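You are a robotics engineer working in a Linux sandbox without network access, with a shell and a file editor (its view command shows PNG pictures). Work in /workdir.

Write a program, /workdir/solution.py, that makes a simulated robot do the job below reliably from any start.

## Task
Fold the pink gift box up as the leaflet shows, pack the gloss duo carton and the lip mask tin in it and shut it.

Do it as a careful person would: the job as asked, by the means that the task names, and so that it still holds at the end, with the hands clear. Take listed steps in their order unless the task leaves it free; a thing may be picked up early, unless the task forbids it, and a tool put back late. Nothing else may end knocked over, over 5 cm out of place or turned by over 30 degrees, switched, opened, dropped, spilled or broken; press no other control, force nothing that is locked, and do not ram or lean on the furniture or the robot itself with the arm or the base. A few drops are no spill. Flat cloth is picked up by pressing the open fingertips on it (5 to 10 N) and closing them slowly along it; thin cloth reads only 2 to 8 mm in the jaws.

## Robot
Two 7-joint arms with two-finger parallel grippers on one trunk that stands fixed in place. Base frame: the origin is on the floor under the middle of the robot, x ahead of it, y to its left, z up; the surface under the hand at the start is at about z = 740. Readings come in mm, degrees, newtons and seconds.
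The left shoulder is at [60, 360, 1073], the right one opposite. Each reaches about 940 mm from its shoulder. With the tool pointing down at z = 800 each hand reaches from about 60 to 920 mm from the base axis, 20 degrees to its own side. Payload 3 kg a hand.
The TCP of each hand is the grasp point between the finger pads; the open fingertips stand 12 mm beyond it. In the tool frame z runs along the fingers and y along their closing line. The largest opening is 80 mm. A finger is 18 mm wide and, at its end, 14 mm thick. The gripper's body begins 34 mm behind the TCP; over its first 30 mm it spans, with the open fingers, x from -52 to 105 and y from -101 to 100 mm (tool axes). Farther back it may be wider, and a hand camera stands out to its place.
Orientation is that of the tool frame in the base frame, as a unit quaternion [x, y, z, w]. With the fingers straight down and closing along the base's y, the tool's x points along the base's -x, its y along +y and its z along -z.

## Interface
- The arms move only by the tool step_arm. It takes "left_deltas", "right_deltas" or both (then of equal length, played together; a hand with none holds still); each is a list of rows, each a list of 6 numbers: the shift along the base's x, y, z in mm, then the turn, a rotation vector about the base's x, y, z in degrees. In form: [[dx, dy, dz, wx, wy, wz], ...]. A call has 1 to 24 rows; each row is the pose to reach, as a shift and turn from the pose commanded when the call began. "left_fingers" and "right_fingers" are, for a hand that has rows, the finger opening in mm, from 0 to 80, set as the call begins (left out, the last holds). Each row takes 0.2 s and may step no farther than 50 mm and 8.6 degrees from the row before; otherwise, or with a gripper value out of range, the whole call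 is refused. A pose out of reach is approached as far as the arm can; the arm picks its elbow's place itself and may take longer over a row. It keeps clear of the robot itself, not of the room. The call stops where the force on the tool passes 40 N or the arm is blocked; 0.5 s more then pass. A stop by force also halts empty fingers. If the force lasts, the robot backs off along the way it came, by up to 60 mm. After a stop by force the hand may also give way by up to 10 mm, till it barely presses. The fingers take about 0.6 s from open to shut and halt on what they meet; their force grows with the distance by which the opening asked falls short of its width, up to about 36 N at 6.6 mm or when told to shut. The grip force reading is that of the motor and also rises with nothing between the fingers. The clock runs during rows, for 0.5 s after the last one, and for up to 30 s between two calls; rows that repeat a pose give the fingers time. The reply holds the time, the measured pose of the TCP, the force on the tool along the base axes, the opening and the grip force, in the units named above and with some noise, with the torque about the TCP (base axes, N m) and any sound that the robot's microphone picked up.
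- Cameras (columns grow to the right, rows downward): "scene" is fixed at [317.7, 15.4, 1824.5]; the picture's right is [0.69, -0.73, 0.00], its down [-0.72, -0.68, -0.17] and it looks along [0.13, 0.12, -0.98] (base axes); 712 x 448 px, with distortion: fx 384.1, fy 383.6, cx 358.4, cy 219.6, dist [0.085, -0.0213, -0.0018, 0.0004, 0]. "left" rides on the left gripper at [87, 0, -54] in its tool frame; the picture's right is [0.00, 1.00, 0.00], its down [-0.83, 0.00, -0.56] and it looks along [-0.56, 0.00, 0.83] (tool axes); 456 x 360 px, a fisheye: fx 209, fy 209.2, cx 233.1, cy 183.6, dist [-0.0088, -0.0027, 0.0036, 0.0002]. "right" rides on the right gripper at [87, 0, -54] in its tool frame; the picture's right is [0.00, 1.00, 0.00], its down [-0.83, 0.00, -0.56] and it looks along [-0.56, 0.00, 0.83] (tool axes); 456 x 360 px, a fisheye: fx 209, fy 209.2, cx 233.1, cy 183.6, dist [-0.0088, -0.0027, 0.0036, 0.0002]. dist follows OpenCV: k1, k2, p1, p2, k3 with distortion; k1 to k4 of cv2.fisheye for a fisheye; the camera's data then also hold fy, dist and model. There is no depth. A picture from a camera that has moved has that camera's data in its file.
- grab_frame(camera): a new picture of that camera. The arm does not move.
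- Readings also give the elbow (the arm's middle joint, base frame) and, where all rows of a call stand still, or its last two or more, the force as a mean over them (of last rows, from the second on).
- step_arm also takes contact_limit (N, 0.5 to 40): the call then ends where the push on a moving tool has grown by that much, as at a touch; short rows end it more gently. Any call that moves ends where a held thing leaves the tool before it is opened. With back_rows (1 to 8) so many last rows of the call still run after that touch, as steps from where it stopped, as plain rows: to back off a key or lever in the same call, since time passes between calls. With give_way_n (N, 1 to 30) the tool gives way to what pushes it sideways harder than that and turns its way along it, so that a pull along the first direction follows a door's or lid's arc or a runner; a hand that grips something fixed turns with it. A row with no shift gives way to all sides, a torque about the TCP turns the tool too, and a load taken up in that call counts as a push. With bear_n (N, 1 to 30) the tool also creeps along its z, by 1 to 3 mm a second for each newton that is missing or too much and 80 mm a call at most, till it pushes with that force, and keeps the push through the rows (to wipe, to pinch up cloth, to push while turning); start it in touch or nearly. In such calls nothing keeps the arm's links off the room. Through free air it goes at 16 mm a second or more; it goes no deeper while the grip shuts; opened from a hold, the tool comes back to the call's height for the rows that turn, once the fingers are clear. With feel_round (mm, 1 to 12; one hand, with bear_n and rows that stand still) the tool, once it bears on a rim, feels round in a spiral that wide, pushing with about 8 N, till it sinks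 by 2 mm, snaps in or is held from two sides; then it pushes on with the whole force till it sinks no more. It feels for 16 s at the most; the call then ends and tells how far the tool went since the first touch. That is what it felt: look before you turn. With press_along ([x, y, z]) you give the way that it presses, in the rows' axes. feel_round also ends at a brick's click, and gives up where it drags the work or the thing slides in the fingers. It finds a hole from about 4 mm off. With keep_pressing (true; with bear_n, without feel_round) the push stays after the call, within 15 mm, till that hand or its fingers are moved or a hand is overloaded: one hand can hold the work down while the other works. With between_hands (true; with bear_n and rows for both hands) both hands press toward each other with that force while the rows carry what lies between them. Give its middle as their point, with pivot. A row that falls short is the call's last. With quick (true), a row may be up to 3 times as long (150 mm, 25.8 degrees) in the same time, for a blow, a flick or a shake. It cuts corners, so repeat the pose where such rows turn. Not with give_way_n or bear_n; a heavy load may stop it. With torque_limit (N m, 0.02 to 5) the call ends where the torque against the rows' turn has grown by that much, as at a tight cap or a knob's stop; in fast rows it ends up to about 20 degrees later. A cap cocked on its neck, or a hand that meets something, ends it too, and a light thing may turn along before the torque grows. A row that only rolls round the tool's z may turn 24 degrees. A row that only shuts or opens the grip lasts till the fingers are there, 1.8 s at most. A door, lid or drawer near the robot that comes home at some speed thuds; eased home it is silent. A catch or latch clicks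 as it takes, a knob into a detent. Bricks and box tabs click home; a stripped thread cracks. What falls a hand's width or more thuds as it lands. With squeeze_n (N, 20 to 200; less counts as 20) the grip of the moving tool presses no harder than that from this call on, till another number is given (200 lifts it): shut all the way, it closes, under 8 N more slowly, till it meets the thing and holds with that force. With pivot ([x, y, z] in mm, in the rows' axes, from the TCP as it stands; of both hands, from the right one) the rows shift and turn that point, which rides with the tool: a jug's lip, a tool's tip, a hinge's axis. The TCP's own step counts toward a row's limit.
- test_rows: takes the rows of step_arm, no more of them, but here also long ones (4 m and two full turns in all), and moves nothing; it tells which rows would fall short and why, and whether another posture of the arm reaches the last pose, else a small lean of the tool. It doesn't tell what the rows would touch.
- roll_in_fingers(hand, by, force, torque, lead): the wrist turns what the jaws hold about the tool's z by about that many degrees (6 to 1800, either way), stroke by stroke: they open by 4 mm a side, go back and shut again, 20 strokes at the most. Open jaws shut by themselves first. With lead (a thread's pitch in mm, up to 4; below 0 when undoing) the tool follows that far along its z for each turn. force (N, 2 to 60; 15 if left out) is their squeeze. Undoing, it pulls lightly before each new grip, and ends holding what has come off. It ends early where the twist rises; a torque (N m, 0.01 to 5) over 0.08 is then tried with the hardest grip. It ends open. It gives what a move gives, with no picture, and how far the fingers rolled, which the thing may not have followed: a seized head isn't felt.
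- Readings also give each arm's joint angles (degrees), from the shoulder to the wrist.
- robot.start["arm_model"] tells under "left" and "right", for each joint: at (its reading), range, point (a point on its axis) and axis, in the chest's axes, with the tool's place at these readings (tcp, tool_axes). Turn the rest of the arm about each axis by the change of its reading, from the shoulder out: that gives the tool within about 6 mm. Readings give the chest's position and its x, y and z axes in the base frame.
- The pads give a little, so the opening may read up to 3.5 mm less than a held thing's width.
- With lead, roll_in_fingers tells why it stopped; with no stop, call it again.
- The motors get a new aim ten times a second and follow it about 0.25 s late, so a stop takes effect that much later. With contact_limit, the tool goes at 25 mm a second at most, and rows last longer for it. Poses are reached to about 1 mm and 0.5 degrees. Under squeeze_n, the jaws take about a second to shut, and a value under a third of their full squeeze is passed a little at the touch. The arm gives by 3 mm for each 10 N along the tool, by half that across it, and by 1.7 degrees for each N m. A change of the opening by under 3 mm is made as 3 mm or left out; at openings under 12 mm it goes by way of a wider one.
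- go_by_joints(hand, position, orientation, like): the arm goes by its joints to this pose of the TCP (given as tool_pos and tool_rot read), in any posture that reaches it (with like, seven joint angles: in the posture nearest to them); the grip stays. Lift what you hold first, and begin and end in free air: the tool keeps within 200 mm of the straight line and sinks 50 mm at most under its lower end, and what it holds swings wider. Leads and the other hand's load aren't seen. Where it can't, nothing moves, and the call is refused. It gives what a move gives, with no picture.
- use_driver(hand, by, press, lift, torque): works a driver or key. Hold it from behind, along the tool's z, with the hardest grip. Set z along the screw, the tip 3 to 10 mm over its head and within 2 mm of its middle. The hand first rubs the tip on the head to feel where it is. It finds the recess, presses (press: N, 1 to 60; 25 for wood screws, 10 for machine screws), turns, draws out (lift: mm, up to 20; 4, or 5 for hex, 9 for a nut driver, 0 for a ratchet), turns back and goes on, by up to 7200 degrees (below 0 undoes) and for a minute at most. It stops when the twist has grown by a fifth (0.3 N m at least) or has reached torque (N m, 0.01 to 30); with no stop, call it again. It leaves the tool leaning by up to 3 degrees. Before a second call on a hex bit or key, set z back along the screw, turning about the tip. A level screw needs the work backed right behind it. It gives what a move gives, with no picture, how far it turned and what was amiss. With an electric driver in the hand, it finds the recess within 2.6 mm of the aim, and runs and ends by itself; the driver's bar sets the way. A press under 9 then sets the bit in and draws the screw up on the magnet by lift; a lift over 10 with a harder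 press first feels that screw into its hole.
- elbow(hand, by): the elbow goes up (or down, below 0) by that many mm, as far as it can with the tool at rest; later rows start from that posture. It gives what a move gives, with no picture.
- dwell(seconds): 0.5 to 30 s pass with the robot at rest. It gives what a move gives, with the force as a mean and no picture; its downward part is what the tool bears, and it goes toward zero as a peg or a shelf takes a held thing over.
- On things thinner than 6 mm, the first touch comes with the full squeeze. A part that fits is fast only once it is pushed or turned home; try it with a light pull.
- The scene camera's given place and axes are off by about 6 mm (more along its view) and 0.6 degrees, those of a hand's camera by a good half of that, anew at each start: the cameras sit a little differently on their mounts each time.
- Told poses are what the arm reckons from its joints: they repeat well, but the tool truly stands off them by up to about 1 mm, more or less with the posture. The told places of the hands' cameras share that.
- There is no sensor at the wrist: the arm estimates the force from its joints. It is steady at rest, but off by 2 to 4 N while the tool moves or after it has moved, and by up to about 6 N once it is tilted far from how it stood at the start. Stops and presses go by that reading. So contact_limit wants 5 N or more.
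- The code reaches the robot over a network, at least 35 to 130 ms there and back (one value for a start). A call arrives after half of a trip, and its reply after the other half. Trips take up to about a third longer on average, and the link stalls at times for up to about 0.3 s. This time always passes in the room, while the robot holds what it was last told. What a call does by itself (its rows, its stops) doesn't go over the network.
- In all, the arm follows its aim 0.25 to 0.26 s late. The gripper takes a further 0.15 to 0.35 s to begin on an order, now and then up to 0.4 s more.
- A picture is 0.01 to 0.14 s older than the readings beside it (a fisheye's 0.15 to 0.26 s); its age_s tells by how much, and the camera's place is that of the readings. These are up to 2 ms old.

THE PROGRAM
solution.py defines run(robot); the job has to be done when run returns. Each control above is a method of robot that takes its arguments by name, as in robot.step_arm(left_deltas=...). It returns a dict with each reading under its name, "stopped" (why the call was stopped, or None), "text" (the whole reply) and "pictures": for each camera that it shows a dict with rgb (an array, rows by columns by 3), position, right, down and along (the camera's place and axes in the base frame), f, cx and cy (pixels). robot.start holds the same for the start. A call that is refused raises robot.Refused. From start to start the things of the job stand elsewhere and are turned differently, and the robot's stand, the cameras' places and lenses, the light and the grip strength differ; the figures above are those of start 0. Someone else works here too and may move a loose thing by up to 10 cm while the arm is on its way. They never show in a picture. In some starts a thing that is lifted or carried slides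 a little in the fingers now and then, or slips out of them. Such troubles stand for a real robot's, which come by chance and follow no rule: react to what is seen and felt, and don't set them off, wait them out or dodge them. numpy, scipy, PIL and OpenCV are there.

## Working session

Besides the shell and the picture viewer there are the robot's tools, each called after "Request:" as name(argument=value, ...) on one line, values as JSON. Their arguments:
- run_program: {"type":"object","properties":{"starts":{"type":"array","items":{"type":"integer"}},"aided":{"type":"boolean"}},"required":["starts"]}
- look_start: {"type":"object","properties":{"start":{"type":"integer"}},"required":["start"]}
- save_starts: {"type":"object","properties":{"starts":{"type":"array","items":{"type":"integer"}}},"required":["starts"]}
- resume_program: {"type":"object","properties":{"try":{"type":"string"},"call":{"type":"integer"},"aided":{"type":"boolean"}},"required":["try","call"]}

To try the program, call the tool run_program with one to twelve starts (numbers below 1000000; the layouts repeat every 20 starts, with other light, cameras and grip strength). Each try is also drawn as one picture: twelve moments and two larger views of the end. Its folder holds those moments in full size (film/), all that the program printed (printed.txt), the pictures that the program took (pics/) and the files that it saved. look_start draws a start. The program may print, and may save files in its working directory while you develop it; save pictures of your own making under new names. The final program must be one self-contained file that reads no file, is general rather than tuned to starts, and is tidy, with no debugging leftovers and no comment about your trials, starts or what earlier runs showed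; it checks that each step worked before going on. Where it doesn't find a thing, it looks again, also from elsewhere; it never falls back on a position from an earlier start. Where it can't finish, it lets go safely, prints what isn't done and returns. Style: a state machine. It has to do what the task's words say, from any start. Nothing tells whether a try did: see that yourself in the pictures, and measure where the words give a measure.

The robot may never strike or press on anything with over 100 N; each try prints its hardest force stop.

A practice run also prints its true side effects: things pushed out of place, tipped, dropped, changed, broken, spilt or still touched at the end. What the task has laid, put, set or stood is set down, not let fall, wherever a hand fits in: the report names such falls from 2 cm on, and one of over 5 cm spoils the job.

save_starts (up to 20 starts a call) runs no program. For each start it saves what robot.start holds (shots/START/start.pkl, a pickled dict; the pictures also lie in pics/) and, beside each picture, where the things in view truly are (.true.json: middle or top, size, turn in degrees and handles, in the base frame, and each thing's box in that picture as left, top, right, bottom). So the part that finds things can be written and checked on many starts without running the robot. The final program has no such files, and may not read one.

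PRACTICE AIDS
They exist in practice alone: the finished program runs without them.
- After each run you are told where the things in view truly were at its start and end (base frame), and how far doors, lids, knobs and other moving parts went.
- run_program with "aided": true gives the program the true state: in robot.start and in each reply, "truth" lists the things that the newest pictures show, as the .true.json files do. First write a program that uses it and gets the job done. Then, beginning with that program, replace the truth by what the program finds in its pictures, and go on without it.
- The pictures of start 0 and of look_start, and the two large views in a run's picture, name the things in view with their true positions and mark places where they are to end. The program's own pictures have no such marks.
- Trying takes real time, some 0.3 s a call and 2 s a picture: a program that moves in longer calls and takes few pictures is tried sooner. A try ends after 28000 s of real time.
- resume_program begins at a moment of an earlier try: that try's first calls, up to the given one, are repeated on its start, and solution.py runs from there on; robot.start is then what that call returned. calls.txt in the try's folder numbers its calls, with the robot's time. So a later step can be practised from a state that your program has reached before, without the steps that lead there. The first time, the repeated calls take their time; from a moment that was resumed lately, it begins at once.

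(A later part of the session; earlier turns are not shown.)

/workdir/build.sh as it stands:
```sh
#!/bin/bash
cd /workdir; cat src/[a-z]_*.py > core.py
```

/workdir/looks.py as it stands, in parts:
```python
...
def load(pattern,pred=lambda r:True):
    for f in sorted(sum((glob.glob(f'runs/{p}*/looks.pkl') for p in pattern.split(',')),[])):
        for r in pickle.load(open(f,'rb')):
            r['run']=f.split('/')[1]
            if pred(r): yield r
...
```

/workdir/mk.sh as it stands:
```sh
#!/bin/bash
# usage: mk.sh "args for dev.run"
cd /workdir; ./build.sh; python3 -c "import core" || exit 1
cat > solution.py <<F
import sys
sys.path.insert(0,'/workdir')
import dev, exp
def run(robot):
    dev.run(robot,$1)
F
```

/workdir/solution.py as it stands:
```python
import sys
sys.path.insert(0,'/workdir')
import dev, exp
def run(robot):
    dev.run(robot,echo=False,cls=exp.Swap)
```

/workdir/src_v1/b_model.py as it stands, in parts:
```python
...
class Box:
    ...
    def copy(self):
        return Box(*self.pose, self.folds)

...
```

View /workdir/runs/099_start26/film.png

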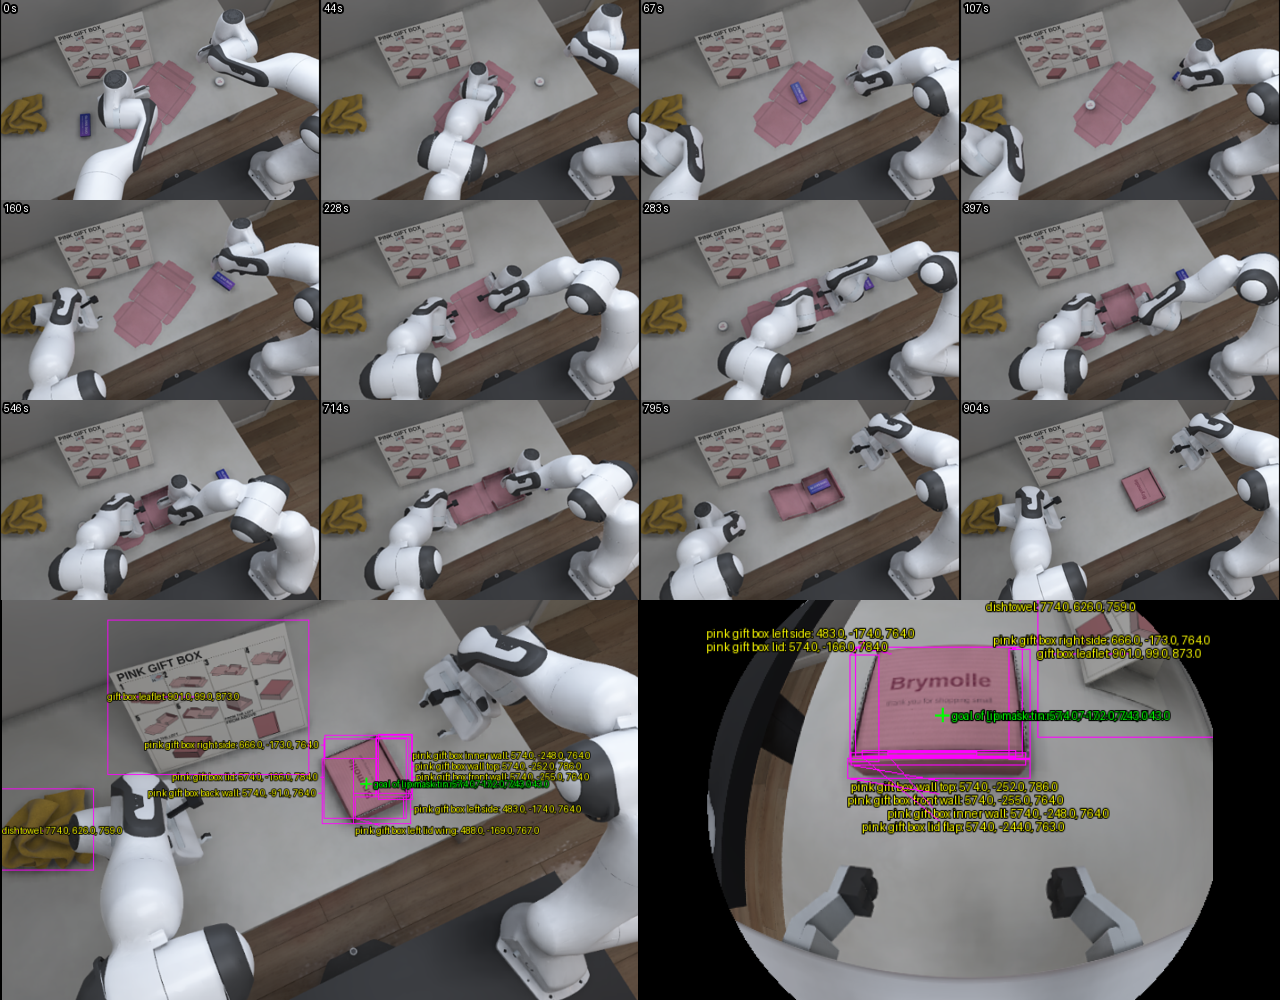

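```bash
cd /workdir; ./build.sh; cp core.py solution.py; cp core.py tmp/candidate_v2.py; wc solution.py; grep -nE "open\(|import |truth" solution.py
```

```text
 1473  8557 72352 solution.py
6:import math
7:import re
8:from collections import Counter, namedtuple
9:from contextlib import suppress
10:from functools import cached_property
12:import cv2
13:import numpy as np
14:from scipy.spatial.transform import Rotation
```

Request:
run_program(starts=[300,301,302,303,304,305,306,307,308,309])

```text
start 300: the program ran to its end; ended at 794 s after 447 calls; force stops 0; side effects: none; picture: runs/100_start300/film.png
truly, at the start (base frame, mm): pink gift box middle [541.0, 72.0, 741.0], turned 180.0 degrees; gloss duo carton middle [520.0, 392.0, 749.0], turned 59.0 degrees; pink gift box inside top [541.0, 70.0, 743.0], turned 180.0 degrees; lip mask tin middle [532.0, -317.0, 749.0], turned -88.0 degrees; pink gift box lid flap middle [541.0, -226.0, 741.0], turned to 0.0 degrees (shut 90.0, open 0.0); pink gift box inner wall middle [541.0, 227.0, 741.0], turned to 0.0 degrees (shut 90.0, open 0.0); pink gift box lid middle [541.0, -132.0, 741.0], turned to 0.0 degrees (shut 90.0, open 0.0); pink gift box wall top middle [541.0, 202.0, 741.0], turned to -0.0 degrees (shut 90.0, open 0.0); pink gift box left lid wing middle [645.0, -135.0, 741.0], turned to 0.0 degrees (shut 90.0, open 0.0); pink gift box front wall middle [541.0, 176.0, 741.0], turned to -0.0 degrees (shut 90.0, open 0.0); pink gift box right lid wing middle [437.0, -134.0, 741.0], turned to 0.0 degrees (shut 90.0, open 0.0); pink gift box left front ear middle [655.0, 178.0, 741.0], turned to -0.0 degrees (shut 90.0, open 0.0); pink gift box right front ear middle [427.0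, 179.0, 741.0], turned to -0.0 degrees (shut 90.0, open 0.0); pink gift box back wall middle [541.0, -33.0, 741.0], turned to -0.0 degrees (shut 90.0, open 0.0); pink gift box left back ear middle [655.0, -32.0, 741.0], turned to 0.0 degrees (shut 90.0, open 0.0); pink gift box right back ear middle [427.0, -32.0, 741.0], turned to 0.0 degrees (shut 90.0, open 0.0)
truly, at the end (base frame, mm): pink gift box inside top [575.0, 172.0, 743.0], turned -180.0 degrees; pink gift box wall top middle [575.0, 252.0, 786.0], turned to 94.9 degrees (shut 90.0, open 0.0); pink gift box front wall middle [575.0, 256.0, 764.0], turned to 89.4 degrees (shut 90.0, open 0.0); pink gift box inner wall middle [575.0, 248.0, 764.0], turned to 84.2 degrees (shut 90.0, open 0.0); pink gift box lid flap middle [575.0, 244.0, 764.0], turned to 85.2 degrees (shut 90.0, open 0.0); pink gift box lid middle [575.0, 167.0, 784.0], turned to 94.4 degrees (shut 90.0, open 0.0); pink gift box left side middle [667.0, 174.0, 764.0], turned to 89.8 degrees (shut 90.0, open 0.0); pink gift box right lid wing middle [489.0, 169.0, 767.0], turned to 91.3 degrees (shut 90.0, open 0.0); pink gift box right side middle [484.0, 173.0, 764.0], turned to 89.8 degrees (shut 90.0, open 0.0); pink gift box back wall middle [575.0, 91.0, 764.0], turned to 87.3 degrees (shut 90.0, open 0.0); dishtowel middle [774.0, 676.0, 759.0], its own corners [[747.0, 761.0, 743.0], [667.0, 603.0, 743.0], [862.0, 585.0, 743.0], [810.0, 812.0, 743.0]], 31% lying open; gift box leaflet middle [922.0, 109.0, 873.0], turned -103.0 degrees
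truly, parts that move: pink gift box lid flap turns from 90 (shut) to 0 (open) degrees: 0 at the start, 0 to 98.3 on the way, 85.2 at the end; pink gift box inner wall turns from 90 (shut) to 0 (open) degrees: 0 at the start, -4.4 to 108 on the way, 84.2 at the end; pink gift box lid turns from 90 (shut) to 0 (open) degrees: 0 at the start, -0.5 to 94.4 on the way, 94.4 at the end; pink gift box wall top turns from 90 (shut) to 0 (open) degrees: -0 at the start, -0 to 136 on the way, 94.9 at the end; pink gift box left lid wing turns from 90 (shut) to 0 (open) degrees: 0 at the start, 0 to 164.2 on the way, 94.9 at the end; pink gift box front wall turns from 90 (shut) to 0 (open) degrees: -0 at the start, -0.1 to 90.6 on the way, 89.4 at the end; pink gift box right lid wing turns from 90 (shut) to 0 (open) degrees: 0 at the start, 0 to 158 on the way, 91.3 at the end; pink gift box left front ear turns from 90 (shut) to 0 (open) degrees: -0 at the start, -16.1 to 148 on the way, 89.6 at the end
Trouble at 'clear_goods': the gloss duo carton is not between the fingers

start 301: the program ran to its end; ended at 792 s after 450 calls; force stops 1, the hardest at 40 N; side effects: none; picture: runs/100_start301/film.png
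truly, at the start (base frame, mm): pink gift box middle [539.0, 163.0, 741.0], turned -180.0 degrees; gloss duo carton middle [461.0, 461.0, 749.0], turned -98.0 degrees; pink gift box inside top [539.0, 161.0, 743.0], turned -180.0 degrees; lip mask tin middle [531.0, -240.0, 749.0], turned -123.0 degrees; pink gift box right lid wing middle [436.0, -44.0, 741.0], turned to 0.0 degrees (shut 90.0, open 0.0); pink gift box lid middle [541.0, -41.0, 741.0], turned to 0.0 degrees (shut 90.0, open 0.0); pink gift box lid flap middle [541.0, -135.0, 741.0], turned to 0.0 degrees (shut 90.0, open 0.0); pink gift box inner wall middle [538.0, 318.0, 741.0], turned to 0.0 degrees (shut 90.0, open 0.0); pink gift box wall top middle [539.0, 293.0, 741.0], turned to -0.0 degrees (shut 90.0, open 0.0); pink gift box front wall middle [539.0, 267.0, 741.0], turned to -0.0 degrees (shut 90.0, open 0.0); pink gift box right back ear middle [426.0, 58.0, 741.0], turned to 0.0 degrees (shut 90.0, open 0.0); pink gift box back wall middle [540.0, 58.0, 741.0], turned to -0.0 degrees (shut 90.0, open 0.0); pink gift box right front ear middle [425.0, 269.0, 741.0], turned to -0.0 degrees (shut 90.0, open 0.0); pink gift box left lid wing middle [645.0, -43.0, 741.0], turned to 0.0 degrees (shut 90.0, open 0.0); pink gift box left front ear middle [653.0, 270.0, 741.0], turned to -0.0 degrees (shut 90.0, open 0.0); pink gift box left back ear middle [654.0, 60.0, 741.0], turned to 0.0 degrees (shut 90.0, open 0.0)
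truly, at the end (base frame, mm): pink gift box inside top [548.0, 174.0, 743.0], turned -179.0 degrees; pink gift box wall top middle [547.0, 254.0, 786.0], turned to 94.9 degrees (shut 90.0, open 0.0); pink gift box front wall middle [547.0, 257.0, 764.0], turned to 89.4 degrees (shut 90.0, open 0.0); pink gift box inner wall middle [547.0, 250.0, 764.0], turned to 84.1 degrees (shut 90.0, open 0.0); pink gift box lid flap middle [547.0, 246.0, 763.0], turned to 85.0 degrees (shut 90.0, open 0.0); pink gift box lid middle [548.0, 168.0, 784.0], turned to 94.5 degrees (shut 90.0, open 0.0); pink gift box left side middle [640.0, 176.0, 764.0], turned to 89.8 degrees (shut 90.0, open 0.0); pink gift box right lid wing middle [462.0, 170.0, 767.0], turned to 92.6 degrees (shut 90.0, open 0.0); pink gift box right side middle [457.0, 174.0, 764.0], turned to 89.8 degrees (shut 90.0, open 0.0); gift box leaflet middle [798.0, 190.0, 873.0], turned -86.0 degrees; pink gift box back wall middle [549.0, 93.0, 764.0], turned to 87.3 degrees (shut 90.0, open 0.0); dishtowel middle [724.0, 726.0, 759.0], its own corners [[697.0, 811.0, 743.0], [617.0, 653.0, 743.0], [812.0, 635.0, 743.0], [760.0, 862.0, 743.0]], 31% lying open
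truly, parts that move: pink gift box right lid wing turns from 90 (shut) to 0 (open) degrees: 0 at the start, 0 to 160.8 on the way, 92.6 at the end; pink gift box lid turns from 90 (shut) to 0 (open) degrees: 0 at the start, -0.5 to 94.5 on the way, 94.5 at the end; pink gift box lid flap turns from 90 (shut) to 0 (open) degrees: 0 at the start, 0 to 96.9 on the way, 85 at the end; pink gift box inner wall turns from 90 (shut) to 0 (open) degrees: 0 at the start, -4.2 to 108.9 on the way, 84.1 at the end; pink gift box wall top turns from 90 (shut) to 0 (open) degrees: -0 at the start, -0 to 135.3 on the way, 94.9 at the end; pink gift box front wall turns from 90 (shut) to 0 (open) degrees: -0 at the start, -0.1 to 90.6 on the way, 89.4 at the end; pink gift box right back ear turns from 90 (shut) to 0 (open) degrees: 0 at the start, -19.4 to 147.1 on the way, 89.4 at the end; pink gift box back wall turns from 90 (shut) to 0 (open) degrees: -0 at the start, -1.3 to 90.5 on the way, 87.3 at the end
Trouble at 'lock_front': the arm stopped in row 6 (right hand): the force on the tool passed its limit at 40 N (the readings are from after the stop); the commanded pose is now the measured one

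start 302: the program ran to its end; ended at 716 s after 418 calls; force stops 0; side effects: none; picture: runs/100_start302/film.png
truly, at the start (base frame, mm): pink gift box middle [534.0, 218.0, 741.0], turned 156.0 degrees; gloss duo carton middle [548.0, 523.0, 749.0], turned -50.0 degrees; pink gift box inside top [533.0, 216.0, 743.0], turned 156.0 degrees; lip mask tin middle [487.0, -190.0, 749.0], turned -99.0 degrees; pink gift box right front ear middle [474.0, 362.0, 741.0], turned to -0.0 degrees (shut 90.0, open 0.0); pink gift box lid flap middle [411.0, -53.0, 741.0], turned to 0.0 degrees (shut 90.0, open 0.0); pink gift box inner wall middle [598.0, 360.0, 741.0], turned to 0.0 degrees (shut 90.0, open 0.0); pink gift box lid middle [450.0, 33.0, 741.0], turned to 0.0 degrees (shut 90.0, open 0.0); pink gift box wall top middle [587.0, 337.0, 741.0], turned to -0.0 degrees (shut 90.0, open 0.0); pink gift box front wall middle [577.0, 313.0, 741.0], turned to -0.0 degrees (shut 90.0, open 0.0); pink gift box right lid wing middle [354.0, 73.0, 741.0], turned to 0.0 degrees (shut 90.0, open 0.0); pink gift box left lid wing middle [544.0, -13.0, 741.0], turned to 0.0 degrees (shut 90.0, open 0.0); pink gift box right side middle [430.0, 265.0, 741.0], turned to 0.0 degrees (shut 90.0, open 0.0); pink gift box back wall middle [491.0, 123.0, 741.0], turned to -0.0 degrees (shut 90.0, open 0.0); pink gift box right back ear middle [387.0, 171.0, 741.0], turned to 0.0 degrees (shut 90.0, open 0.0); pink gift box left back ear middle [595.0, 77.0, 741.0], turned to 0.0 degrees (shut 90.0, open 0.0)
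truly, at the end (base frame, mm): pink gift box inside top [538.0, 175.0, 743.0], turned -180.0 degrees; pink gift box wall top middle [537.0, 256.0, 786.0], turned to 95.1 degrees (shut 90.0, open 0.0); pink gift box front wall middle [537.0, 259.0, 764.0], turned to 89.4 degrees (shut 90.0, open 0.0); pink gift box inner wall middle [537.0, 252.0, 764.0], turned to 84.0 degrees (shut 90.0, open 0.0); pink gift box lid flap middle [537.0, 247.0, 764.0], turned to 85.2 degrees (shut 90.0, open 0.0); pink gift box lid middle [538.0, 170.0, 784.0], turned to 94.3 degrees (shut 90.0, open 0.0); pink gift box left side middle [630.0, 178.0, 764.0], turned to 89.8 degrees (shut 90.0, open 0.0); pink gift box right lid wing middle [451.0, 172.0, 767.0], turned to 89.9 degrees (shut 90.0, open 0.0); pink gift box right side middle [446.0, 176.0, 764.0], turned to 89.8 degrees (shut 90.0, open 0.0); pink gift box back wall middle [539.0, 94.0, 764.0], turned to 87.3 degrees (shut 90.0, open 0.0); gift box leaflet middle [812.0, 153.0, 873.0], turned -96.0 degrees
truly, parts that move: pink gift box right front ear turns from 90 (shut) to 0 (open) degrees: -0 at the start, -22.7 to 149.3 on the way, 89.6 at the end; pink gift box lid flap turns from 90 (shut) to 0 (open) degrees: 0 at the start, 0 to 99.2 on the way, 85.2 at the end; pink gift box inner wall turns from 90 (shut) to 0 (open) degrees: 0 at the start, -3.8 to 108.4 on the way, 84 at the end; pink gift box lid turns from 90 (shut) to 0 (open) degrees: 0 at the start, -0.5 to 94.3 on the way, 94.3 at the end; pink gift box wall top turns from 90 (shut) to 0 (open) degrees: -0 at the start, -0 to 136.9 on the way, 95.1 at the end; pink gift box front wall turns from 90 (shut) to 0 (open) degrees: -0 at the start, -0.1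 to 90.8 on the way, 89.4 at the end; pink gift box right lid wing turns from 90 (shut) to 0 (open) degrees: 0 at the start, 0 to 156.4 on the way, 89.9 at the end; pink gift box left lid wing turns from 90 (shut) to 0 (open) degrees: 0 at the start, 0 to 163.9 on the way, 94.4 at the end

start 303: the program ran to its end; ended at 697 s after 400 calls; force stops 1, the hardest at 40 N; side effects: none; picture: runs/100_start303/film.png
truly, at the start (base frame, mm): pink gift box middle [526.0, -78.0, 741.0], turned -18.0 degrees; gloss duo carton middle [588.0, 311.0, 749.0], turned 159.0 degrees; pink gift box inside top [527.0, -77.0, 743.0], turned -18.0 degrees; lip mask tin middle [579.0, -392.0, 749.0], turned -109.0 degrees; pink gift box lid flap middle [617.0, 205.0, 741.0], turned to 0.0 degrees (shut 90.0, open 0.0); pink gift box lid middle [588.0, 115.0, 741.0], turned to 0.0 degrees (shut 90.0, open 0.0); pink gift box left lid wing middle [490.0, 150.0, 741.0], turned to 0.0 degrees (shut 90.0, open 0.0); pink gift box inner wall middle [479.0, -226.0, 741.0], turned to 0.0 degrees (shut 90.0, open 0.0); pink gift box wall top middle [487.0, -202.0, 741.0], turned to -0.0 degrees (shut 90.0, open 0.0); pink gift box right lid wing middle [688.0, 86.0, 741.0], turned to 0.0 degrees (shut 90.0, open 0.0); pink gift box front wall middle [494.0, -178.0, 741.0], turned to -0.0 degrees (shut 90.0, open 0.0); pink gift box right front ear middle [602.0, -215.0, 741.0], turned to -0.0 degrees (shut 90.0, open 0.0); pink gift box back wall middle [558.0, 21.0, 741.0], turned to -0.0 degrees (shut 90.0, open 0.0); pink gift box left back ear middle [449.0, 55.0, 741.0], turned to 0.0 degrees (shut 90.0, open 0.0); pink gift box left front ear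 middle [385.0, -145.0, 741.0], turned to -0.0 degrees (shut 90.0, open 0.0); pink gift box right back ear middle [666.0, -14.0, 741.0], turned to 0.0 degrees (shut 90.0, open 0.0)
truly, at the end (base frame, mm): pink gift box middle [570.0, -176.0, 741.0], turned 0.0 degrees; pink gift box inside top [570.0, -174.0, 743.0], turned 0.0 degrees; pink gift box wall top middle [571.0, -254.0, 786.0], turned to 94.9 degrees (shut 90.0, open 0.0); pink gift box front wall middle [571.0, -258.0, 764.0], turned to 89.4 degrees (shut 90.0, open 0.0); pink gift box inner wall middle [571.0, -251.0, 764.0], turned to 84.1 degrees (shut 90.0, open 0.0); pink gift box lid flap middle [571.0, -246.0, 763.0], turned to 85.0 degrees (shut 90.0, open 0.0); pink gift box lid middle [570.0, -169.0, 784.0], turned to 94.5 degrees (shut 90.0, open 0.0); pink gift box right side middle [662.0, -175.0, 764.0], turned to 89.8 degrees (shut 90.0, open 0.0); pink gift box left side middle [479.0, -177.0, 764.0], turned to 89.8 degrees (shut 90.0, open 0.0); pink gift box left lid wing middle [483.0, -172.0, 767.0], turned to 89.6 degrees (shut 90.0, open 0.0); pink gift box back wall middle [570.0, -93.0, 764.0], turned to 87.3 degrees (shut 90.0, open 0.0); gift box leaflet middle [894.0, 74.0, 873.0], turned -83.0 degrees; dishtowel middle [774.0, 576.0, 759.0], its own corners [[747.0, 661.0, 743.0], [667.0, 503.0, 743.0], [862.0, 485.0, 743.0], [810.0, 712.0, 743.0]], 31% lying open
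truly, parts that move: pink gift box lid flap turns from 90 (shut) to 0 (open) degrees: 0 at the start, 0 to 99 on the way, 85 at the end; pink gift box lid turns from 90 (shut) to 0 (open) degrees: 0 at the start, -0.5 to 94.5 on the way, 94.5 at the end; pink gift box left lid wing turns from 90 (shut) to 0 (open) degrees: 0 at the start, 0 to 155.7 on the way, 89.6 at the end; pink gift box inner wall turns from 90 (shut) to 0 (open) degrees: 0 at the start, -3.4 to 108.1 on the way, 84.1 at the end; pink gift box wall top turns from 90 (shut) to 0 (open) degrees: -0 at the start, -0 to 135.1 on the way, 94.9 at the end; pink gift box right lid wing turns from 90 (shut) to 0 (open) degrees: 0 at the start, 0 to 163.6 on the way, 94.1 at the end; pink gift box front wall turns from 90 (shut) to 0 (open) degrees: -0 at the start, -0.1 to 90.6 on the way, 89.4 at the end; pink gift box right front ear turns from 90 (shut) to 0 (open) degrees: -0 at the start, -15.8 to 147.9 on the way, 89.6 at the end
Trouble at 'start_sides': the arm stopped in row 1 (right hand): the force on the tool passed its limit at 40 N (the readings are from after the stop); the commanded pose is now the measured one

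start 304: the program ran to its end; ended at 733 s after 411 calls; force stops 0; side effects: none; picture: runs/100_start304/film.png
truly, at the start (base frame, mm): pink gift box middle [461.0, 20.0, 741.0], turned 175.0 degrees; gloss duo carton middle [407.0, 338.0, 749.0], turned 87.0 degrees; pink gift box inside top [461.0, 18.0, 743.0], turned 175.0 degrees; lip mask tin middle [455.0, -369.0, 749.0], turned -78.0 degrees; pink gift box left lid wing middle [548.0, -194.0, 741.0], turned to 0.0 degrees (shut 90.0, open 0.0); pink gift box lid middle [444.0, -183.0, 741.0], turned to 0.0 degrees (shut 90.0, open 0.0); pink gift box left back ear middle [566.0, -93.0, 741.0], turned to 0.0 degrees (shut 90.0, open 0.0); pink gift box lid flap middle [436.0, -277.0, 741.0], turned to 0.0 degrees (shut 90.0, open 0.0); pink gift box back wall middle [452.0, -84.0, 741.0], turned to -0.0 degrees (shut 90.0, open 0.0); pink gift box inner wall middle [474.0, 175.0, 741.0], turned to 0.0 degrees (shut 90.0, open 0.0); pink gift box left front ear middle [584.0, 117.0, 741.0], turned to -0.0 degrees (shut 90.0, open 0.0); pink gift box right lid wing middle [340.0, -177.0, 741.0], turned to 0.0 degrees (shut 90.0, open 0.0); pink gift box wall top middle [472.0, 149.0, 741.0], turned to -0.0 degrees (shut 90.0, open 0.0); pink gift box left side middle [575.0, 10.0, 741.0], turned to 0.0 degrees (shut 90.0, open 0.0); pink gift box front wall middle [470.0, 124.0, 741.0], turned to -0.0 degrees (shut 90.0, open 0.0); gift box leaflet middle [817.0, 95.0, 873.0], turned -72.0 degrees
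truly, at the end (base frame, mm): pink gift box inside top [531.0, 176.0, 743.0], turned -179.0 degrees; pink gift box wall top middle [529.0, 256.0, 786.0], turned to 95.0 degrees (shut 90.0, open 0.0); pink gift box front wall middle [529.0, 259.0, 764.0], turned to 89.4 degrees (shut 90.0, open 0.0); pink gift box inner wall middle [529.0, 252.0, 764.0], turned to 84.1 degrees (shut 90.0, open 0.0); pink gift box lid flap middle [529.0, 247.0, 762.0], turned to 84.5 degrees (shut 90.0, open 0.0); pink gift box lid middle [531.0, 170.0, 783.0], turned to 95.1 degrees (shut 90.0, open 0.0); pink gift box left side middle [623.0, 179.0, 764.0], turned to 89.8 degrees (shut 90.0, open 0.0); pink gift box right side middle [439.0, 175.0, 764.0], turned to 89.8 degrees (shut 90.0, open 0.0); pink gift box right lid wing middle [445.0, 170.0, 766.0], turned to 92.6 degrees (shut 90.0, open 0.0); pink gift box back wall middle [533.0, 95.0, 764.0], turned to 87.4 degrees (shut 90.0, open 0.0); dishtowel middle [674.0, 626.0, 759.0], its own corners [[647.0, 711.0, 743.0], [567.0, 553.0, 743.0], [762.0, 535.0, 743.0], [710.0, 762.0, 743.0]], 31% lying open; gift box leaflet middle [817.0, 95.0, 873.0], turned -72.0 degrees
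truly, parts that move: pink gift box left lid wing turns from 90 (shut) to 0 (open) degrees: 0 at the start, 0 to 165.6 on the way, 95.3 at the end; pink gift box lid turns from 90 (shut) to 0 (open) degrees: 0 at the start, -0.5 to 95.1 on the way, 95.1 at the end; pink gift box left back ear turns from 90 (shut) to 0 (open) degrees: 0 at the start, -17.5 to 147.9 on the way, 89.4 at the end; pink gift box lid flap turns from 90 (shut) to 0 (open) degrees: 0 at the start, 0 to 97.8 on the way, 84.5 at the end; pink gift box back wall turns from 90 (shut) to 0 (open) degrees: -0 at the start, -1.2 to 90.5 on the way, 87.4 at the end; pink gift box inner wall turns from 90 (shut) to 0 (open) degrees: 0 at the start, -4.1 to 108 on the way, 84.1 at the end; pink gift box left front ear turns from 90 (shut) to 0 (open) degrees: -0 at the start, -17.1 to 146.8 on the way, 89.6 at the end; pink gift box right lid wing turns from 90 (shut) to 0 (open) degrees: 0 at the start, 0 to 160.4 on the way, 92.6 at the end

start 305: the program ran to its end; ended at 723 s after 429 calls; force stops 1, the hardest at 40 N; side effects: none; picture: runs/100_start305/film.png
truly, at the start (base frame, mm): pink gift box middle [474.0, 166.0, 741.0], turned 179.0 degrees; gloss duo carton middle [440.0, 441.0, 749.0], turned -19.0 degrees; pink gift box inside top [474.0, 164.0, 743.0], turned 179.0 degrees; lip mask tin middle [425.0, -233.0, 749.0], turned -98.0 degrees; pink gift box left lid wing middle [573.0, -43.0, 741.0], turned to 0.0 degrees (shut 90.0, open 0.0); pink gift box lid flap middle [467.0, -132.0, 741.0], turned to 0.0 degrees (shut 90.0, open 0.0); pink gift box lid middle [469.0, -37.0, 741.0], turned to 0.0 degrees (shut 90.0, open 0.0); pink gift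 box left back ear middle [585.0, 60.0, 741.0], turned to 0.0 degrees (shut 90.0, open 0.0); pink gift box back wall middle [471.0, 62.0, 741.0], turned to -0.0 degrees (shut 90.0, open 0.0); pink gift box inner wall middle [477.0, 321.0, 741.0], turned to 0.0 degrees (shut 90.0, open 0.0); pink gift box wall top middle [476.0, 296.0, 741.0], turned to -0.0 degrees (shut 90.0, open 0.0); pink gift box front wall middle [476.0, 270.0, 741.0], turned to -0.0 degrees (shut 90.0, open 0.0); pink gift box left front ear middle [590.0, 270.0, 741.0], turned to -0.0 degrees (shut 90.0, open 0.0); pink gift box right lid wing middle [365.0, -38.0, 741.0], turned to 0.0 degrees (shut 90.0, open 0.0); pink gift box left side middle [588.0, 163.0, 741.0], turned to 0.0 degrees (shut 90.0, open 0.0); pink gift box right front ear middle [362.0, 275.0, 741.0], turned to -0.0 degrees (shut 90.0, open 0.0)
truly, at the end (base frame, mm): pink gift box inside top [551.0, 173.0, 743.0], turned -179.0 degrees; pink gift box wall top middle [550.0, 253.0, 786.0], turned to 95.0 degrees (shut 90.0, open 0.0); pink gift box front wall middle [550.0, 256.0, 764.0], turned to 89.4 degrees (shut 90.0, open 0.0); pink gift box inner wall middle [550.0, 249.0, 764.0], turned to 84.1 degrees (shut 90.0, open 0.0); pink gift box lid flap middle [550.0, 245.0, 762.0], turned to 84.4 degrees (shut 90.0, open 0.0); pink gift box lid middle [551.0, 167.0, 783.0], turned to 95.1 degrees (shut 90.0, open 0.0); pink gift box left side middle [642.0, 175.0, 764.0], turned to 89.8 degrees (shut 90.0, open 0.0); pink gift box right side middle [459.0, 173.0, 764.0], turned to 89.8 degrees (shut 90.0, open 0.0); pink gift box right lid wing middle [464.0, 169.0, 766.0], turned to 91.3 degrees (shut 90.0,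 open 0.0); gift box leaflet middle [804.0, 164.0, 873.0], turned -87.0 degrees; pink gift box back wall middle [552.0, 92.0, 764.0], turned to 87.3 degrees (shut 90.0, open 0.0); dishtowel middle [674.0, 726.0, 759.0], its own corners [[647.0, 811.0, 743.0], [568.0, 653.0, 743.0], [762.0, 635.0, 743.0], [710.0, 862.0, 743.0]], 31% lying open
truly, parts that move: pink gift box left lid wing turns from 90 (shut) to 0 (open) degrees: 0 at the start, 0 to 163.7 on the way, 94.2 at the end; pink gift box lid flap turns from 90 (shut) to 0 (open) degrees: 0 at the start, 0 to 97.2 on the way, 84.4 at the end; pink gift box lid turns from 90 (shut) to 0 (open) degrees: 0 at the start, -0.5 to 95.1 on the way, 95.1 at the end; pink gift box left back ear turns from 90 (shut) to 0 (open) degrees: 0 at the start, -16.8 to 146.4 on the way, 89.4 at the end; pink gift box back wall turns from 90 (shut) to 0 (open) degrees: -0 at the start, -1.2 to 90.5 on the way, 87.3 at the end; pink gift box inner wall turns from 90 (shut) to 0 (open) degrees: 0 at the start, -3.9 to 109.9 on the way, 84.1 at the end; pink gift box wall top turns from 90 (shut) to 0 (open) degrees: -0 at the start, -0 to 136.4 on the way, 95 at the end; pink gift box front wall turns from 90 (shut) to 0 (open) degrees: -0 at the start, -0.1 to 90.6 on the way, 89.4 at the end
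Trouble at 'start_sides': the arm stopped in row 23 (left hand): the force on the tool passed its limit at 40 N (the readings are from after the stop); the commanded pose is now the measured one

start 306: the program ran to its end; ended at 753 s after 436 calls; force stops 0; side effects: none; picture: runs/100_start306/film.png
truly, at the start (base frame, mm): pink gift box middle [612.0, -70.0, 741.0], turned 28.0 degrees; gloss duo carton middle [612.0, 358.0, 749.0], turned 161.0 degrees; pink gift box inside top [611.0, -69.0, 743.0], turned 28.0 degrees; lip mask tin middle [535.0, -373.0, 749.0], turned -109.0 degrees; pink gift box left front ear middle [563.0, -219.0, 741.0], turned to -0.0 degrees (shut 90.0, open 0.0); pink gift box left side middle [512.0, -125.0, 741.0], turned to 0.0 degrees (shut 90.0, open 0.0); pink gift box wall top middle [674.0, -185.0, 741.0], turned to -0.0 degrees (shut 90.0, open 0.0); pink gift box inner wall middle [686.0, -207.0, 741.0], turned to 0.0 degrees (shut 90.0, open 0.0); pink gift box front wall middle [662.0, -162.0, 741.0], turned to -0.0 degrees (shut 90.0, open 0.0); pink gift box right lid wing middle [606.0, 161.0, 741.0], turned to 0.0 degrees (shut 90.0, open 0.0); pink gift box left back ear middle [463.0, -33.0, 741.0], turned to 0.0 degrees (shut 90.0, open 0.0); pink gift box right front ear middle [763.0, -110.0, 741.0], turned to -0.0 degrees (shut 90.0, open 0.0); pink gift box lid flap middle [471.0, 192.0, 741.0], turned to 0.0 degrees (shut 90.0, open 0.0); pink gift box back wall middle [563.0, 21.0, 741.0], turned to -0.0 degrees (shut 90.0, open 0.0); pink gift box right back ear middle [663.0, 75.0, 741.0], turned to 0.0 degrees (shut 90.0, open 0.0); pink gift box right side middle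 [713.0, -16.0, 741.0], turned to 0.0 degrees (shut 90.0, open 0.0)
truly, at the end (base frame, mm): pink gift box inside top [574.0, -172.0, 743.0], turned 0.0 degrees; pink gift box wall top middle [574.0, -252.0, 786.0], turned to 94.9 degrees (shut 90.0, open 0.0); pink gift box front wall middle [574.0, -256.0, 764.0], turned to 89.4 degrees (shut 90.0, open 0.0); pink gift box inner wall middle [574.0, -249.0, 764.0], turned to 84.1 degrees (shut 90.0, open 0.0); pink gift box lid flap middle [574.0, -244.0, 762.0], turned to 84.4 degrees (shut 90.0, open 0.0); pink gift box lid middle [574.0, -167.0, 783.0], turned to 95.1 degrees (shut 90.0, open 0.0); pink gift box right side middle [666.0, -174.0, 764.0], turned to 89.8 degrees (shut 90.0, open 0.0); pink gift box left side middle [483.0, -174.0, 764.0], turned to 89.8 degrees (shut 90.0, open 0.0); pink gift box left lid wing middle [487.0, -169.0, 766.0], turned to 88.7 degrees (shut 90.0, open 0.0); pink gift box back wall middle [574.0, -91.0, 764.0], turned to 87.4 degrees (shut 90.0, open 0.0); gift box leaflet middle [901.0, 99.0, 873.0], turned -95.0 degrees; dishtowel middle [774.0, 626.0, 759.0], its own corners [[747.0, 711.0, 743.0], [667.0, 553.0, 743.0], [862.0, 535.0, 743.0], [810.0, 762.0, 743.0]], 31% lying open
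truly, parts that move: pink gift box left front ear turns from 90 (shut) to 0 (open) degrees: -0 at the start, -21.9 to 149.6 on the way, 89.6 at the end; pink gift box left side turns from 90 (shut) to 0 (open) degrees: 0 at the start, 0 to 146 on the way, 89.8 at the end; pink gift box wall top turns from 90 (shut) to 0 (open) degrees: -0 at the start, -0 to 137.3 on the way, 94.9 at the end; pink gift box inner wall turns from 90 (shut) to 0 (open) degrees: 0 at the start, -4 to 106.8 on the way, 84.1 at the end; pink gift box front wall turns from 90 (shut) to 0 (open) degrees: -0 at the start, -0.1 to 90.7 on the way, 89.4 at the end; pink gift box right lid wing turns from 90 (shut) to 0 (open) degrees: 0 at the start, 0 to 165.9 on the way, 95.7 at the end; pink gift box left back ear turns from 90 (shut) to 0 (open) degrees: 0 at the start, -22.3 to 147.9 on the way, 89.4 at the end; pink gift box right front ear turns from 90 (shut) to 0 (open) degrees: -0 at the start, -18 to 148.3 on the way, 89.6 at the end

start 307: the program ran to its end; ended at 778 s after 463 calls; force stops 1, the hardest at 40 N; side effects: none; picture: runs/100_start307/film.png
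truly, at the start (base frame, mm): pink gift box middle [613.0, -3.0, 741.0], turned -13.0 degrees; gloss duo carton middle [491.0, 360.0, 749.0], turned -19.0 degrees; pink gift box inside top [613.0, -1.0, 743.0], turned -13.0 degrees; lip mask tin middle [583.0, -324.0, 749.0], turned -105.0 degrees; pink gift box inner wall middle [578.0, -155.0, 741.0], turned to 0.0 degrees (shut 90.0, open 0.0); pink gift box wall top middle [583.0, -130.0, 741.0], turned to -0.0 degrees (shut 90.0, open 0.0); pink gift box right front ear middle [700.0, -133.0, 741.0], turned to -0.0 degrees (shut 90.0, open 0.0); pink gift box front wall middle [589.0, -105.0, 741.0], turned to -0.0 degrees (shut 90.0, open 0.0); pink gift box left back ear middle [525.0, 124.0, 741.0], turned to 0.0 degrees (shut 90.0, open 0.0); pink gift box left lid wing middle [558.0, 221.0, 741.0], turned to 0.0 degrees (shut 90.0, open 0.0); pink gift box left front ear middle [478.0, -81.0, 741.0], turned to -0.0 degrees (shut 90.0, open 0.0); pink gift box right side middle [724.0, -29.0, 741.0], turned to 0.0 degrees (shut 90.0, open 0.0); pink gift box left side middle [501.0, 23.0, 741.0], turned to 0.0 degrees (shut 90.0, open 0.0); pink gift box back wall middle [636.0, 99.0, 741.0], turned to -0.0 degrees (shut 90.0, open 0.0); pink gift box lid middle [658.0, 195.0, 741.0], turned to 0.0 degrees (shut 90.0, open 0.0); pink gift box lid flap middle [680.0, 287.0, 741.0], turned to 0.0 degrees (shut 90.0, open 0.0)
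truly, at the end (base frame, mm): pink gift box inside top [574.0, -175.0, 743.0], turned 0.0 degrees; pink gift box wall top middle [574.0, -255.0, 786.0], turned to 95.0 degrees (shut 90.0, open 0.0); pink gift box front wall middle [574.0, -258.0, 764.0], turned to 89.4 degrees (shut 90.0, open 0.0); pink gift box inner wall middle [574.0, -251.0, 764.0], turned to 84.1 degrees (shut 90.0, open 0.0); pink gift box lid flap middle [574.0, -247.0, 763.0], turned to 85.1 degrees (shut 90.0, open 0.0); pink gift box lid middle [574.0, -170.0, 784.0], turned to 94.5 degrees (shut 90.0, open 0.0); pink gift box right side middle [665.0, -176.0, 764.0], turned to 89.8 degrees (shut 90.0, open 0.0); pink gift box left lid wing middle [487.0, -172.0, 767.0], turned to 91.5 degrees (shut 90.0, open 0.0); pink gift box left side middle [482.0, -177.0, 764.0], turned to 89.8 degrees (shut 90.0, open 0.0); pink gift box back wall middle [573.0, -94.0, 764.0], turned to 87.3 degrees (shut 90.0, open 0.0); gift box leaflet middle [922.0, 88.0, 873.0], turned -108.0 degrees
truly, parts that move: pink gift box inner wall turns from 90 (shut) to 0 (open) degrees: 0 at the start, -4.3 to 107.7 on the way, 84.1 at the end; pink gift box wall top turns from 90 (shut) to 0 (open) degrees: -0 at the start, -0 to 141.8 on the way, 95 at the end; pink gift box right front ear turns from 90 (shut) to 0 (open) degrees: -0 at the start, -15.9 to 147.8 on the way, 89.6 at the end; pink gift box front wall turns from 90 (shut) to 0 (open) degrees: -0 at the start, -0.1 to 90.6 on the way, 89.4 at the end; pink gift box left back ear turns from 90 (shut) to 0 (open) degrees: 0 at the start, -19.6 to 148.7 on the way, 89.4 at the end; pink gift box left lid wing turns from 90 (shut) to 0 (open)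 degrees: 0 at the start, 0 to 159.1 on the way, 91.5 at the end; pink gift box left front ear turns from 90 (shut) to 0 (open) degrees: -0 at the start, -19.2 to 148.1 on the way, 89.6 at the end; pink gift box right side turns from 90 (shut) to 0 (open) degrees: 0 at the start, 0 to 143.5 on the way, 89.8 at the end
Trouble at 'crease_roll': the box is away from its station
Trouble at 'crease_roll': the arm stopped in row 2 (right hand): the force on the tool passed its limit at 40 N (the readings are from after the stop); the commanded pose is now the measured one

start 308: the program ran to its end; ended at 753 s after 445 calls; force stops 1, the hardest at 40 N; side effects: none; picture: runs/100_start308/film.png
truly, at the start (base frame, mm): pink gift box middle [497.0, -68.0, 741.0], turned 146.0 degrees; gloss duo carton middle [466.0, 305.0, 749.0], turned -9.0 degrees; pink gift box inside top [496.0, -70.0, 743.0], turned 146.0 degrees; lip mask tin middle [434.0, -423.0, 749.0], turned -82.0 degrees; pink gift box left lid wing middle [467.0, -297.0, 741.0], turned to 0.0 degrees (shut 90.0, open 0.0); pink gift box left back ear middle [533.0, -218.0, 741.0], turned to 0.0 degrees (shut 90.0, open 0.0); pink gift box inner wall middle [584.0, 60.0, 741.0], turned to 0.0 degrees (shut 90.0, open 0.0); pink gift box right front ear middle [462.0, 84.0, 741.0], turned to -0.0 degrees (shut 90.0, open 0.0); pink gift box wall top middle [570.0, 39.0, 741.0], turned to -0.0 degrees (shut 90.0, open 0.0); pink gift box front wall middle [555.0, 18.0, 741.0], turned to -0.0 degrees (shut 90.0, open 0.0); pink gift box lid middle [382.0, -237.0, 741.0], turned to 0.0 degrees (shut 90.0, open 0.0); pink gift box back wall middle [438.0, -155.0, 741.0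], turned to -0.0 degrees (shut 90.0, open 0.0); pink gift box left side middle [591.0, -132.0, 741.0], turned to 0.0 degrees (shut 90.0, open 0.0); pink gift box lid flap middle [329.0, -315.0, 741.0], turned to 0.0 degrees (shut 90.0, open 0.0); pink gift box right side middle [402.0, -4.0, 741.0], turned to 0.0 degrees (shut 90.0, open 0.0); pink gift box left front ear middle [651.0, -44.0, 741.0], turned to -0.0 degrees (shut 90.0, open 0.0)
truly, at the end (base frame, mm): pink gift box inside top [525.0, 175.0, 743.0], turned -179.0 degrees; pink gift box wall top middle [523.0, 256.0, 786.0], turned to 94.9 degrees (shut 90.0, open 0.0); pink gift box front wall middle [523.0, 259.0, 764.0], turned to 89.4 degrees (shut 90.0, open 0.0); pink gift box inner wall middle [523.0, 252.0, 764.0], turned to 84.2 degrees (shut 90.0, open 0.0); pink gift box lid flap middle [523.0, 247.0, 763.0], turned to 85.0 degrees (shut 90.0, open 0.0); pink gift box lid middle [525.0, 170.0, 784.0], turned to 94.6 degrees (shut 90.0, open 0.0); pink gift box left side middle [616.0, 179.0, 764.0], turned to 89.8 degrees (shut 90.0, open 0.0); pink gift box right lid wing middle [439.0, 170.0, 767.0], turned to 93.1 degrees (shut 90.0, open 0.0); pink gift box right side middle [433.0, 175.0, 764.0], turned to 89.8 degrees (shut 90.0, open 0.0); dishtowel middle [674.0, 576.0, 759.0], its own corners [[647.0, 661.0, 743.0], [567.0, 503.0, 743.0], [762.0, 485.0, 743.0], [710.0, 712.0, 743.0]], 31% lying open; pink gift box back wall middle [527.0, 95.0, 764.0], turned to 87.3 degrees (shut 90.0, open 0.0); gift box leaflet middle [826.0, -31.0, 873.0], turned -74.0 degrees
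truly, parts that move: pink gift box left lid wing turns from 90 (shut) to 0 (open) degrees: 0 at the start, 0 to 164.7 on the way, 94.9 at the end; pink gift box left back ear turns from 90 (shut) to 0 (open) degrees: 0 at the start, -16.4 to 148.2 on the way, 89.4 at the end; pink gift box inner wall turns from 90 (shut) to 0 (open) degrees: 0 at the start, -2.9 to 108.1 on the way, 84.2 at the end; pink gift box right front ear turns from 90 (shut) to 0 (open) degrees: -0 at the start, -22.4 to 149.4 on the way, 89.6 at the end; pink gift box wall top turns from 90 (shut) to 0 (open) degrees: -0 at the start, -0 to 136.2 on the way, 94.9 at the end; pink gift box front wall turns from 90 (shut) to 0 (open) degrees: -0 at the start, -0.1 to 90.5 on the way, 89.4 at the end; pink gift box lid turns from 90 (shut) to 0 (open) degrees: 0 at the start, -0.5 to 94.6 on the way, 94.6 at the end; pink gift box back wall turns from 90 (shut) to 0 (open) degrees: -0 at the start, -1.1 to 90.5 on the way, 87.3 at the end
Trouble at 'lock_front': the arm stopped in row 6 (right hand): the force on the tool passed its limit at 40 N (the readings are from after the stop); the commanded pose is now the measured one

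start 309: the program ran to its end; ended at 743 s after 426 calls; force stops 0; side effects: none; picture: runs/100_start309/film.png
truly, at the start (base frame, mm): pink gift box middle [502.0, 143.0, 741.0], turned 157.0 degrees; gloss duo carton middle [547.0, 485.0, 749.0], turned -95.0 degrees; pink gift box inside top [501.0, 142.0, 743.0], turned 157.0 degrees; lip mask tin middle [482.0, -209.0, 749.0], turned -79.0 degrees; pink gift box left lid wing middle [519.0, -87.0, 741.0], turned to 0.0 degrees (shut 90.0, open 0.0); pink gift box lid middle [423.0, -44.0, 741.0], turned to 0.0 degrees (shut 90.0, open 0.0); pink gift box lid flap middle [387.0, -132.0, 741.0], turned to 0.0 degrees (shut 90.0, open 0.0); pink gift box left back ear middle [567.0, 4.0, 741.0], turned to 0.0 degrees (shut 90.0, open 0.0); pink gift box back wall middle [461.0, 47.0, 741.0], turned to -0.0 degrees (shut 90.0, open 0.0); pink gift box right lid wing middle [326.0, -7.0, 741.0], turned to 0.0 degrees (shut 90.0, open 0.0); pink gift box inner wall middle [561.0, 287.0, 741.0], turned to 0.0 degrees (shut 90.0, open 0.0); pink gift box right front ear middle [437.0, 286.0, 741.0], turned to -0.0 degrees (shut 90.0, open 0.0); pink gift box right back ear middle [357.0, 91.0, 741.0], turned to 0.0 degrees (shut 90.0, open 0.0); pink gift box wall top middle [552.0, 263.0, 741.0], turned to -0.0 degrees (shut 90.0, open 0.0); pink gift box left side middle [607.0, 99.0, 741.0], turned to 0.0 degrees (shut 90.0, open 0.0); pink gift box front wall middle [542.0, 240.0, 741.0], turned to -0.0 degrees (shut 90.0, open 0.0)
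truly, at the end (base frame, mm): pink gift box middle [575.0, 174.0, 742.0], turned 180.0 degrees; pink gift box inside top [575.0, 172.0, 743.0], turned 180.0 degrees; pink gift box wall top middle [575.0, 252.0, 786.0], turned to 95.0 degrees (shut 90.0, open 0.0); pink gift box front wall middle [575.0, 256.0, 764.0], turned to 89.4 degrees (shut 90.0, open 0.0); pink gift box inner wall middle [575.0, 248.0, 764.0], turned to 84.1 degrees (shut 90.0, open 0.0); pink gift box lid flap middle [575.0, 244.0, 764.0], turned to 85.0 degrees (shut 90.0, open 0.0); pink gift box lid middle [575.0, 167.0, 784.0], turned to 94.5 degrees (shut 90.0, open 0.0); pink gift box left side middle [666.0, 174.0, 764.0], turned to 89.8 degrees (shut 90.0, open 0.0); pink gift box right side middle [483.0, 174.0, 764.0], turned to 89.8 degrees (shut 90.0, open 0.0); pink gift box right lid wing middle [487.0, 169.0, 767.0], turned to 89.1 degrees (shut 90.0, open 0.0); pink gift box back wall middle [574.0, 91.0, 764.0], turned to 87.3 degrees (shut 90.0, open 0.0); gift box leaflet middle [857.0, 173.0, 873.0], turned -85.0 degrees
truly, parts that move: pink gift box left lid wing turns from 90 (shut) to 0 (open) degrees: 0 at the start, 0 to 164.3 on the way, 94.8 at the end; pink gift box lid turns from 90 (shut) to 0 (open) degrees: 0 at the start, -0.5 to 94.5 on the way, 94.5 at the end; pink gift box lid flap turns from 90 (shut) to 0 (open) degrees: 0 at the start, 0 to 96.2 on the way, 85 at the end; pink gift box left back ear turns from 90 (shut) to 0 (open) degrees: 0 at the start, -16.2 to 147.1 on the way, 89.4 at the end; pink gift box back wall turns from 90 (shut) to 0 (open) degrees: -0 at the start, -4.2 to 90.5 on the way, 87.3 at the end; pink gift box right lid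 wing turns from 90 (shut) to 0 (open) degrees: 0 at the start, 0 to 154.4 on the way, 89.1 at the end; pink gift box inner wall turns from 90 (shut) to 0 (open) degrees: 0 at the start, -3.6 to 108.9 on the way, 84.1 at the end; pink gift box right front ear turns from 90 (shut) to 0 (open) degrees: -0 at the start, -21.4 to 149.3 on the way, 89.6 at the end
```

```bash
cd /workdir; ls runs/100_start300 runs/100_start300/film; ls runs/100_start300/pics | tail -30 | tr '\n' ' '; echo; for s in 301 303 305 307 308; do echo == $s; grep -n -i -B3 -A1 "force" runs/100_start$s/calls.txt | cut -c1-200 | head -12; done; head -5 runs/100_start301/calls.txt | cut -c1-250
```

```text
runs/100_start300:
calls.txt
film
film.png
pics
printed.txt
solution.py

runs/100_start300/film:
00_0s.png
01_32s.png
02_70s.png
03_95s.png
04_135s.png
05_176s.png
06_255s.png
07_320s.png
08_445s.png
09_553s.png
10_719s.png
11_794s.png
446_left.json 446_left.png 447_right.json 447_right.png 449_right.json 449_right.png 451_left.json 451_left.png 452_right.json 452_right.png 455_left.json 455_left.png 456_right.json 456_right.png 467_left.json 467_left.png 468_right.json 468_right.png 471_left.json 471_left.png 472_right.json 472_right.png 484_left.json 484_left.png 485_right.json 485_right.png 496_left.json 496_left.png 497_right.json 497_right.png 
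== 301
== 303
== 305
== 307
== 308
1 2.0 s step_arm
2 2.1 s grab_frame
3 2.2 s grab_frame
4 7.8 s step_arm
5 7.9 s grab_frame
```

```bash
cd /workdir; cat > /tmp/packed.py <<'E'
import sys,glob,os,cv2,numpy as np,json
# the front hand's picture of the look after packing: the last one before the lid is bent that shows most blue from above
tiles=[]
for d in sorted(glob.glob(f'/workdir/runs/{sys.argv[1]}_start*')):
    fs=sorted(glob.glob(d+'/pics/*.png'),key=lambda f:int(os.path.basename(f).split('_')[0]))[-16:]
    pick=None
    for f in fs:
        j=json.load(open(f[:-4]+'.json')); im=cv2.imread(f).astype(float)+4
        blue=(np.log(im[...,0]/im[...,1])>0.55).sum()
        if j['position'][2]>740+240 and blue>250 and j['along'][2]<-0.9: pick=pick if pick and abs(int(os.path.basename(f).split('_')[0])-pick[0])<2 and pick[1]>blue else (int(os.path.basename(f).split('_')[0]),blue,f)
        if pick and len(tiles)<0: break
    im=cv2.imread(pick[2])[20:260,90:370].copy(); cv2.putText(im,d[-3:]+' '+os.path.basename(pick[2])[:-4],(3,14),0,0.5,(0,255,255),1); tiles.append(im)
while len(tiles)%5: tiles.append(0*tiles[0])
cv2.imwrite('/workdir/tmp/m.png',np.vstack([np.hstack(tiles[i:i+5]) for i in range(0,len(tiles),5)]))
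E
./py /tmp/packed.py 100
```

```text
(no output)
```

View /workdir/tmp/m.png

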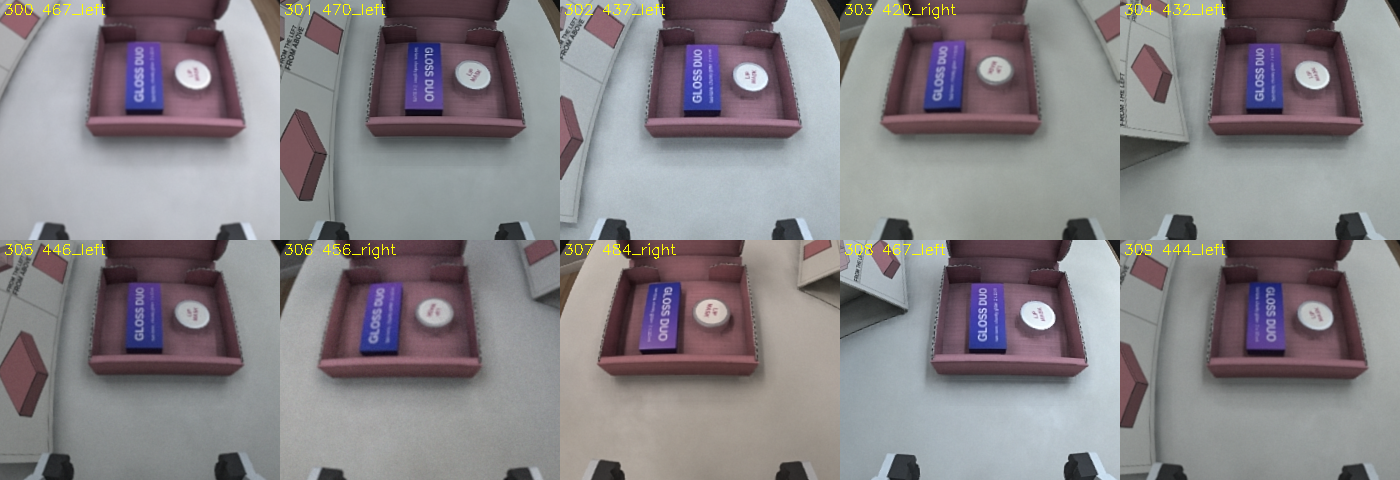

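```bash
cd /workdir; ./mk.sh "echo=False,stop='start_wings',loud=('move_box','lock_front','recover','start_roll','crease_roll')"
```

```text
(no output)
```

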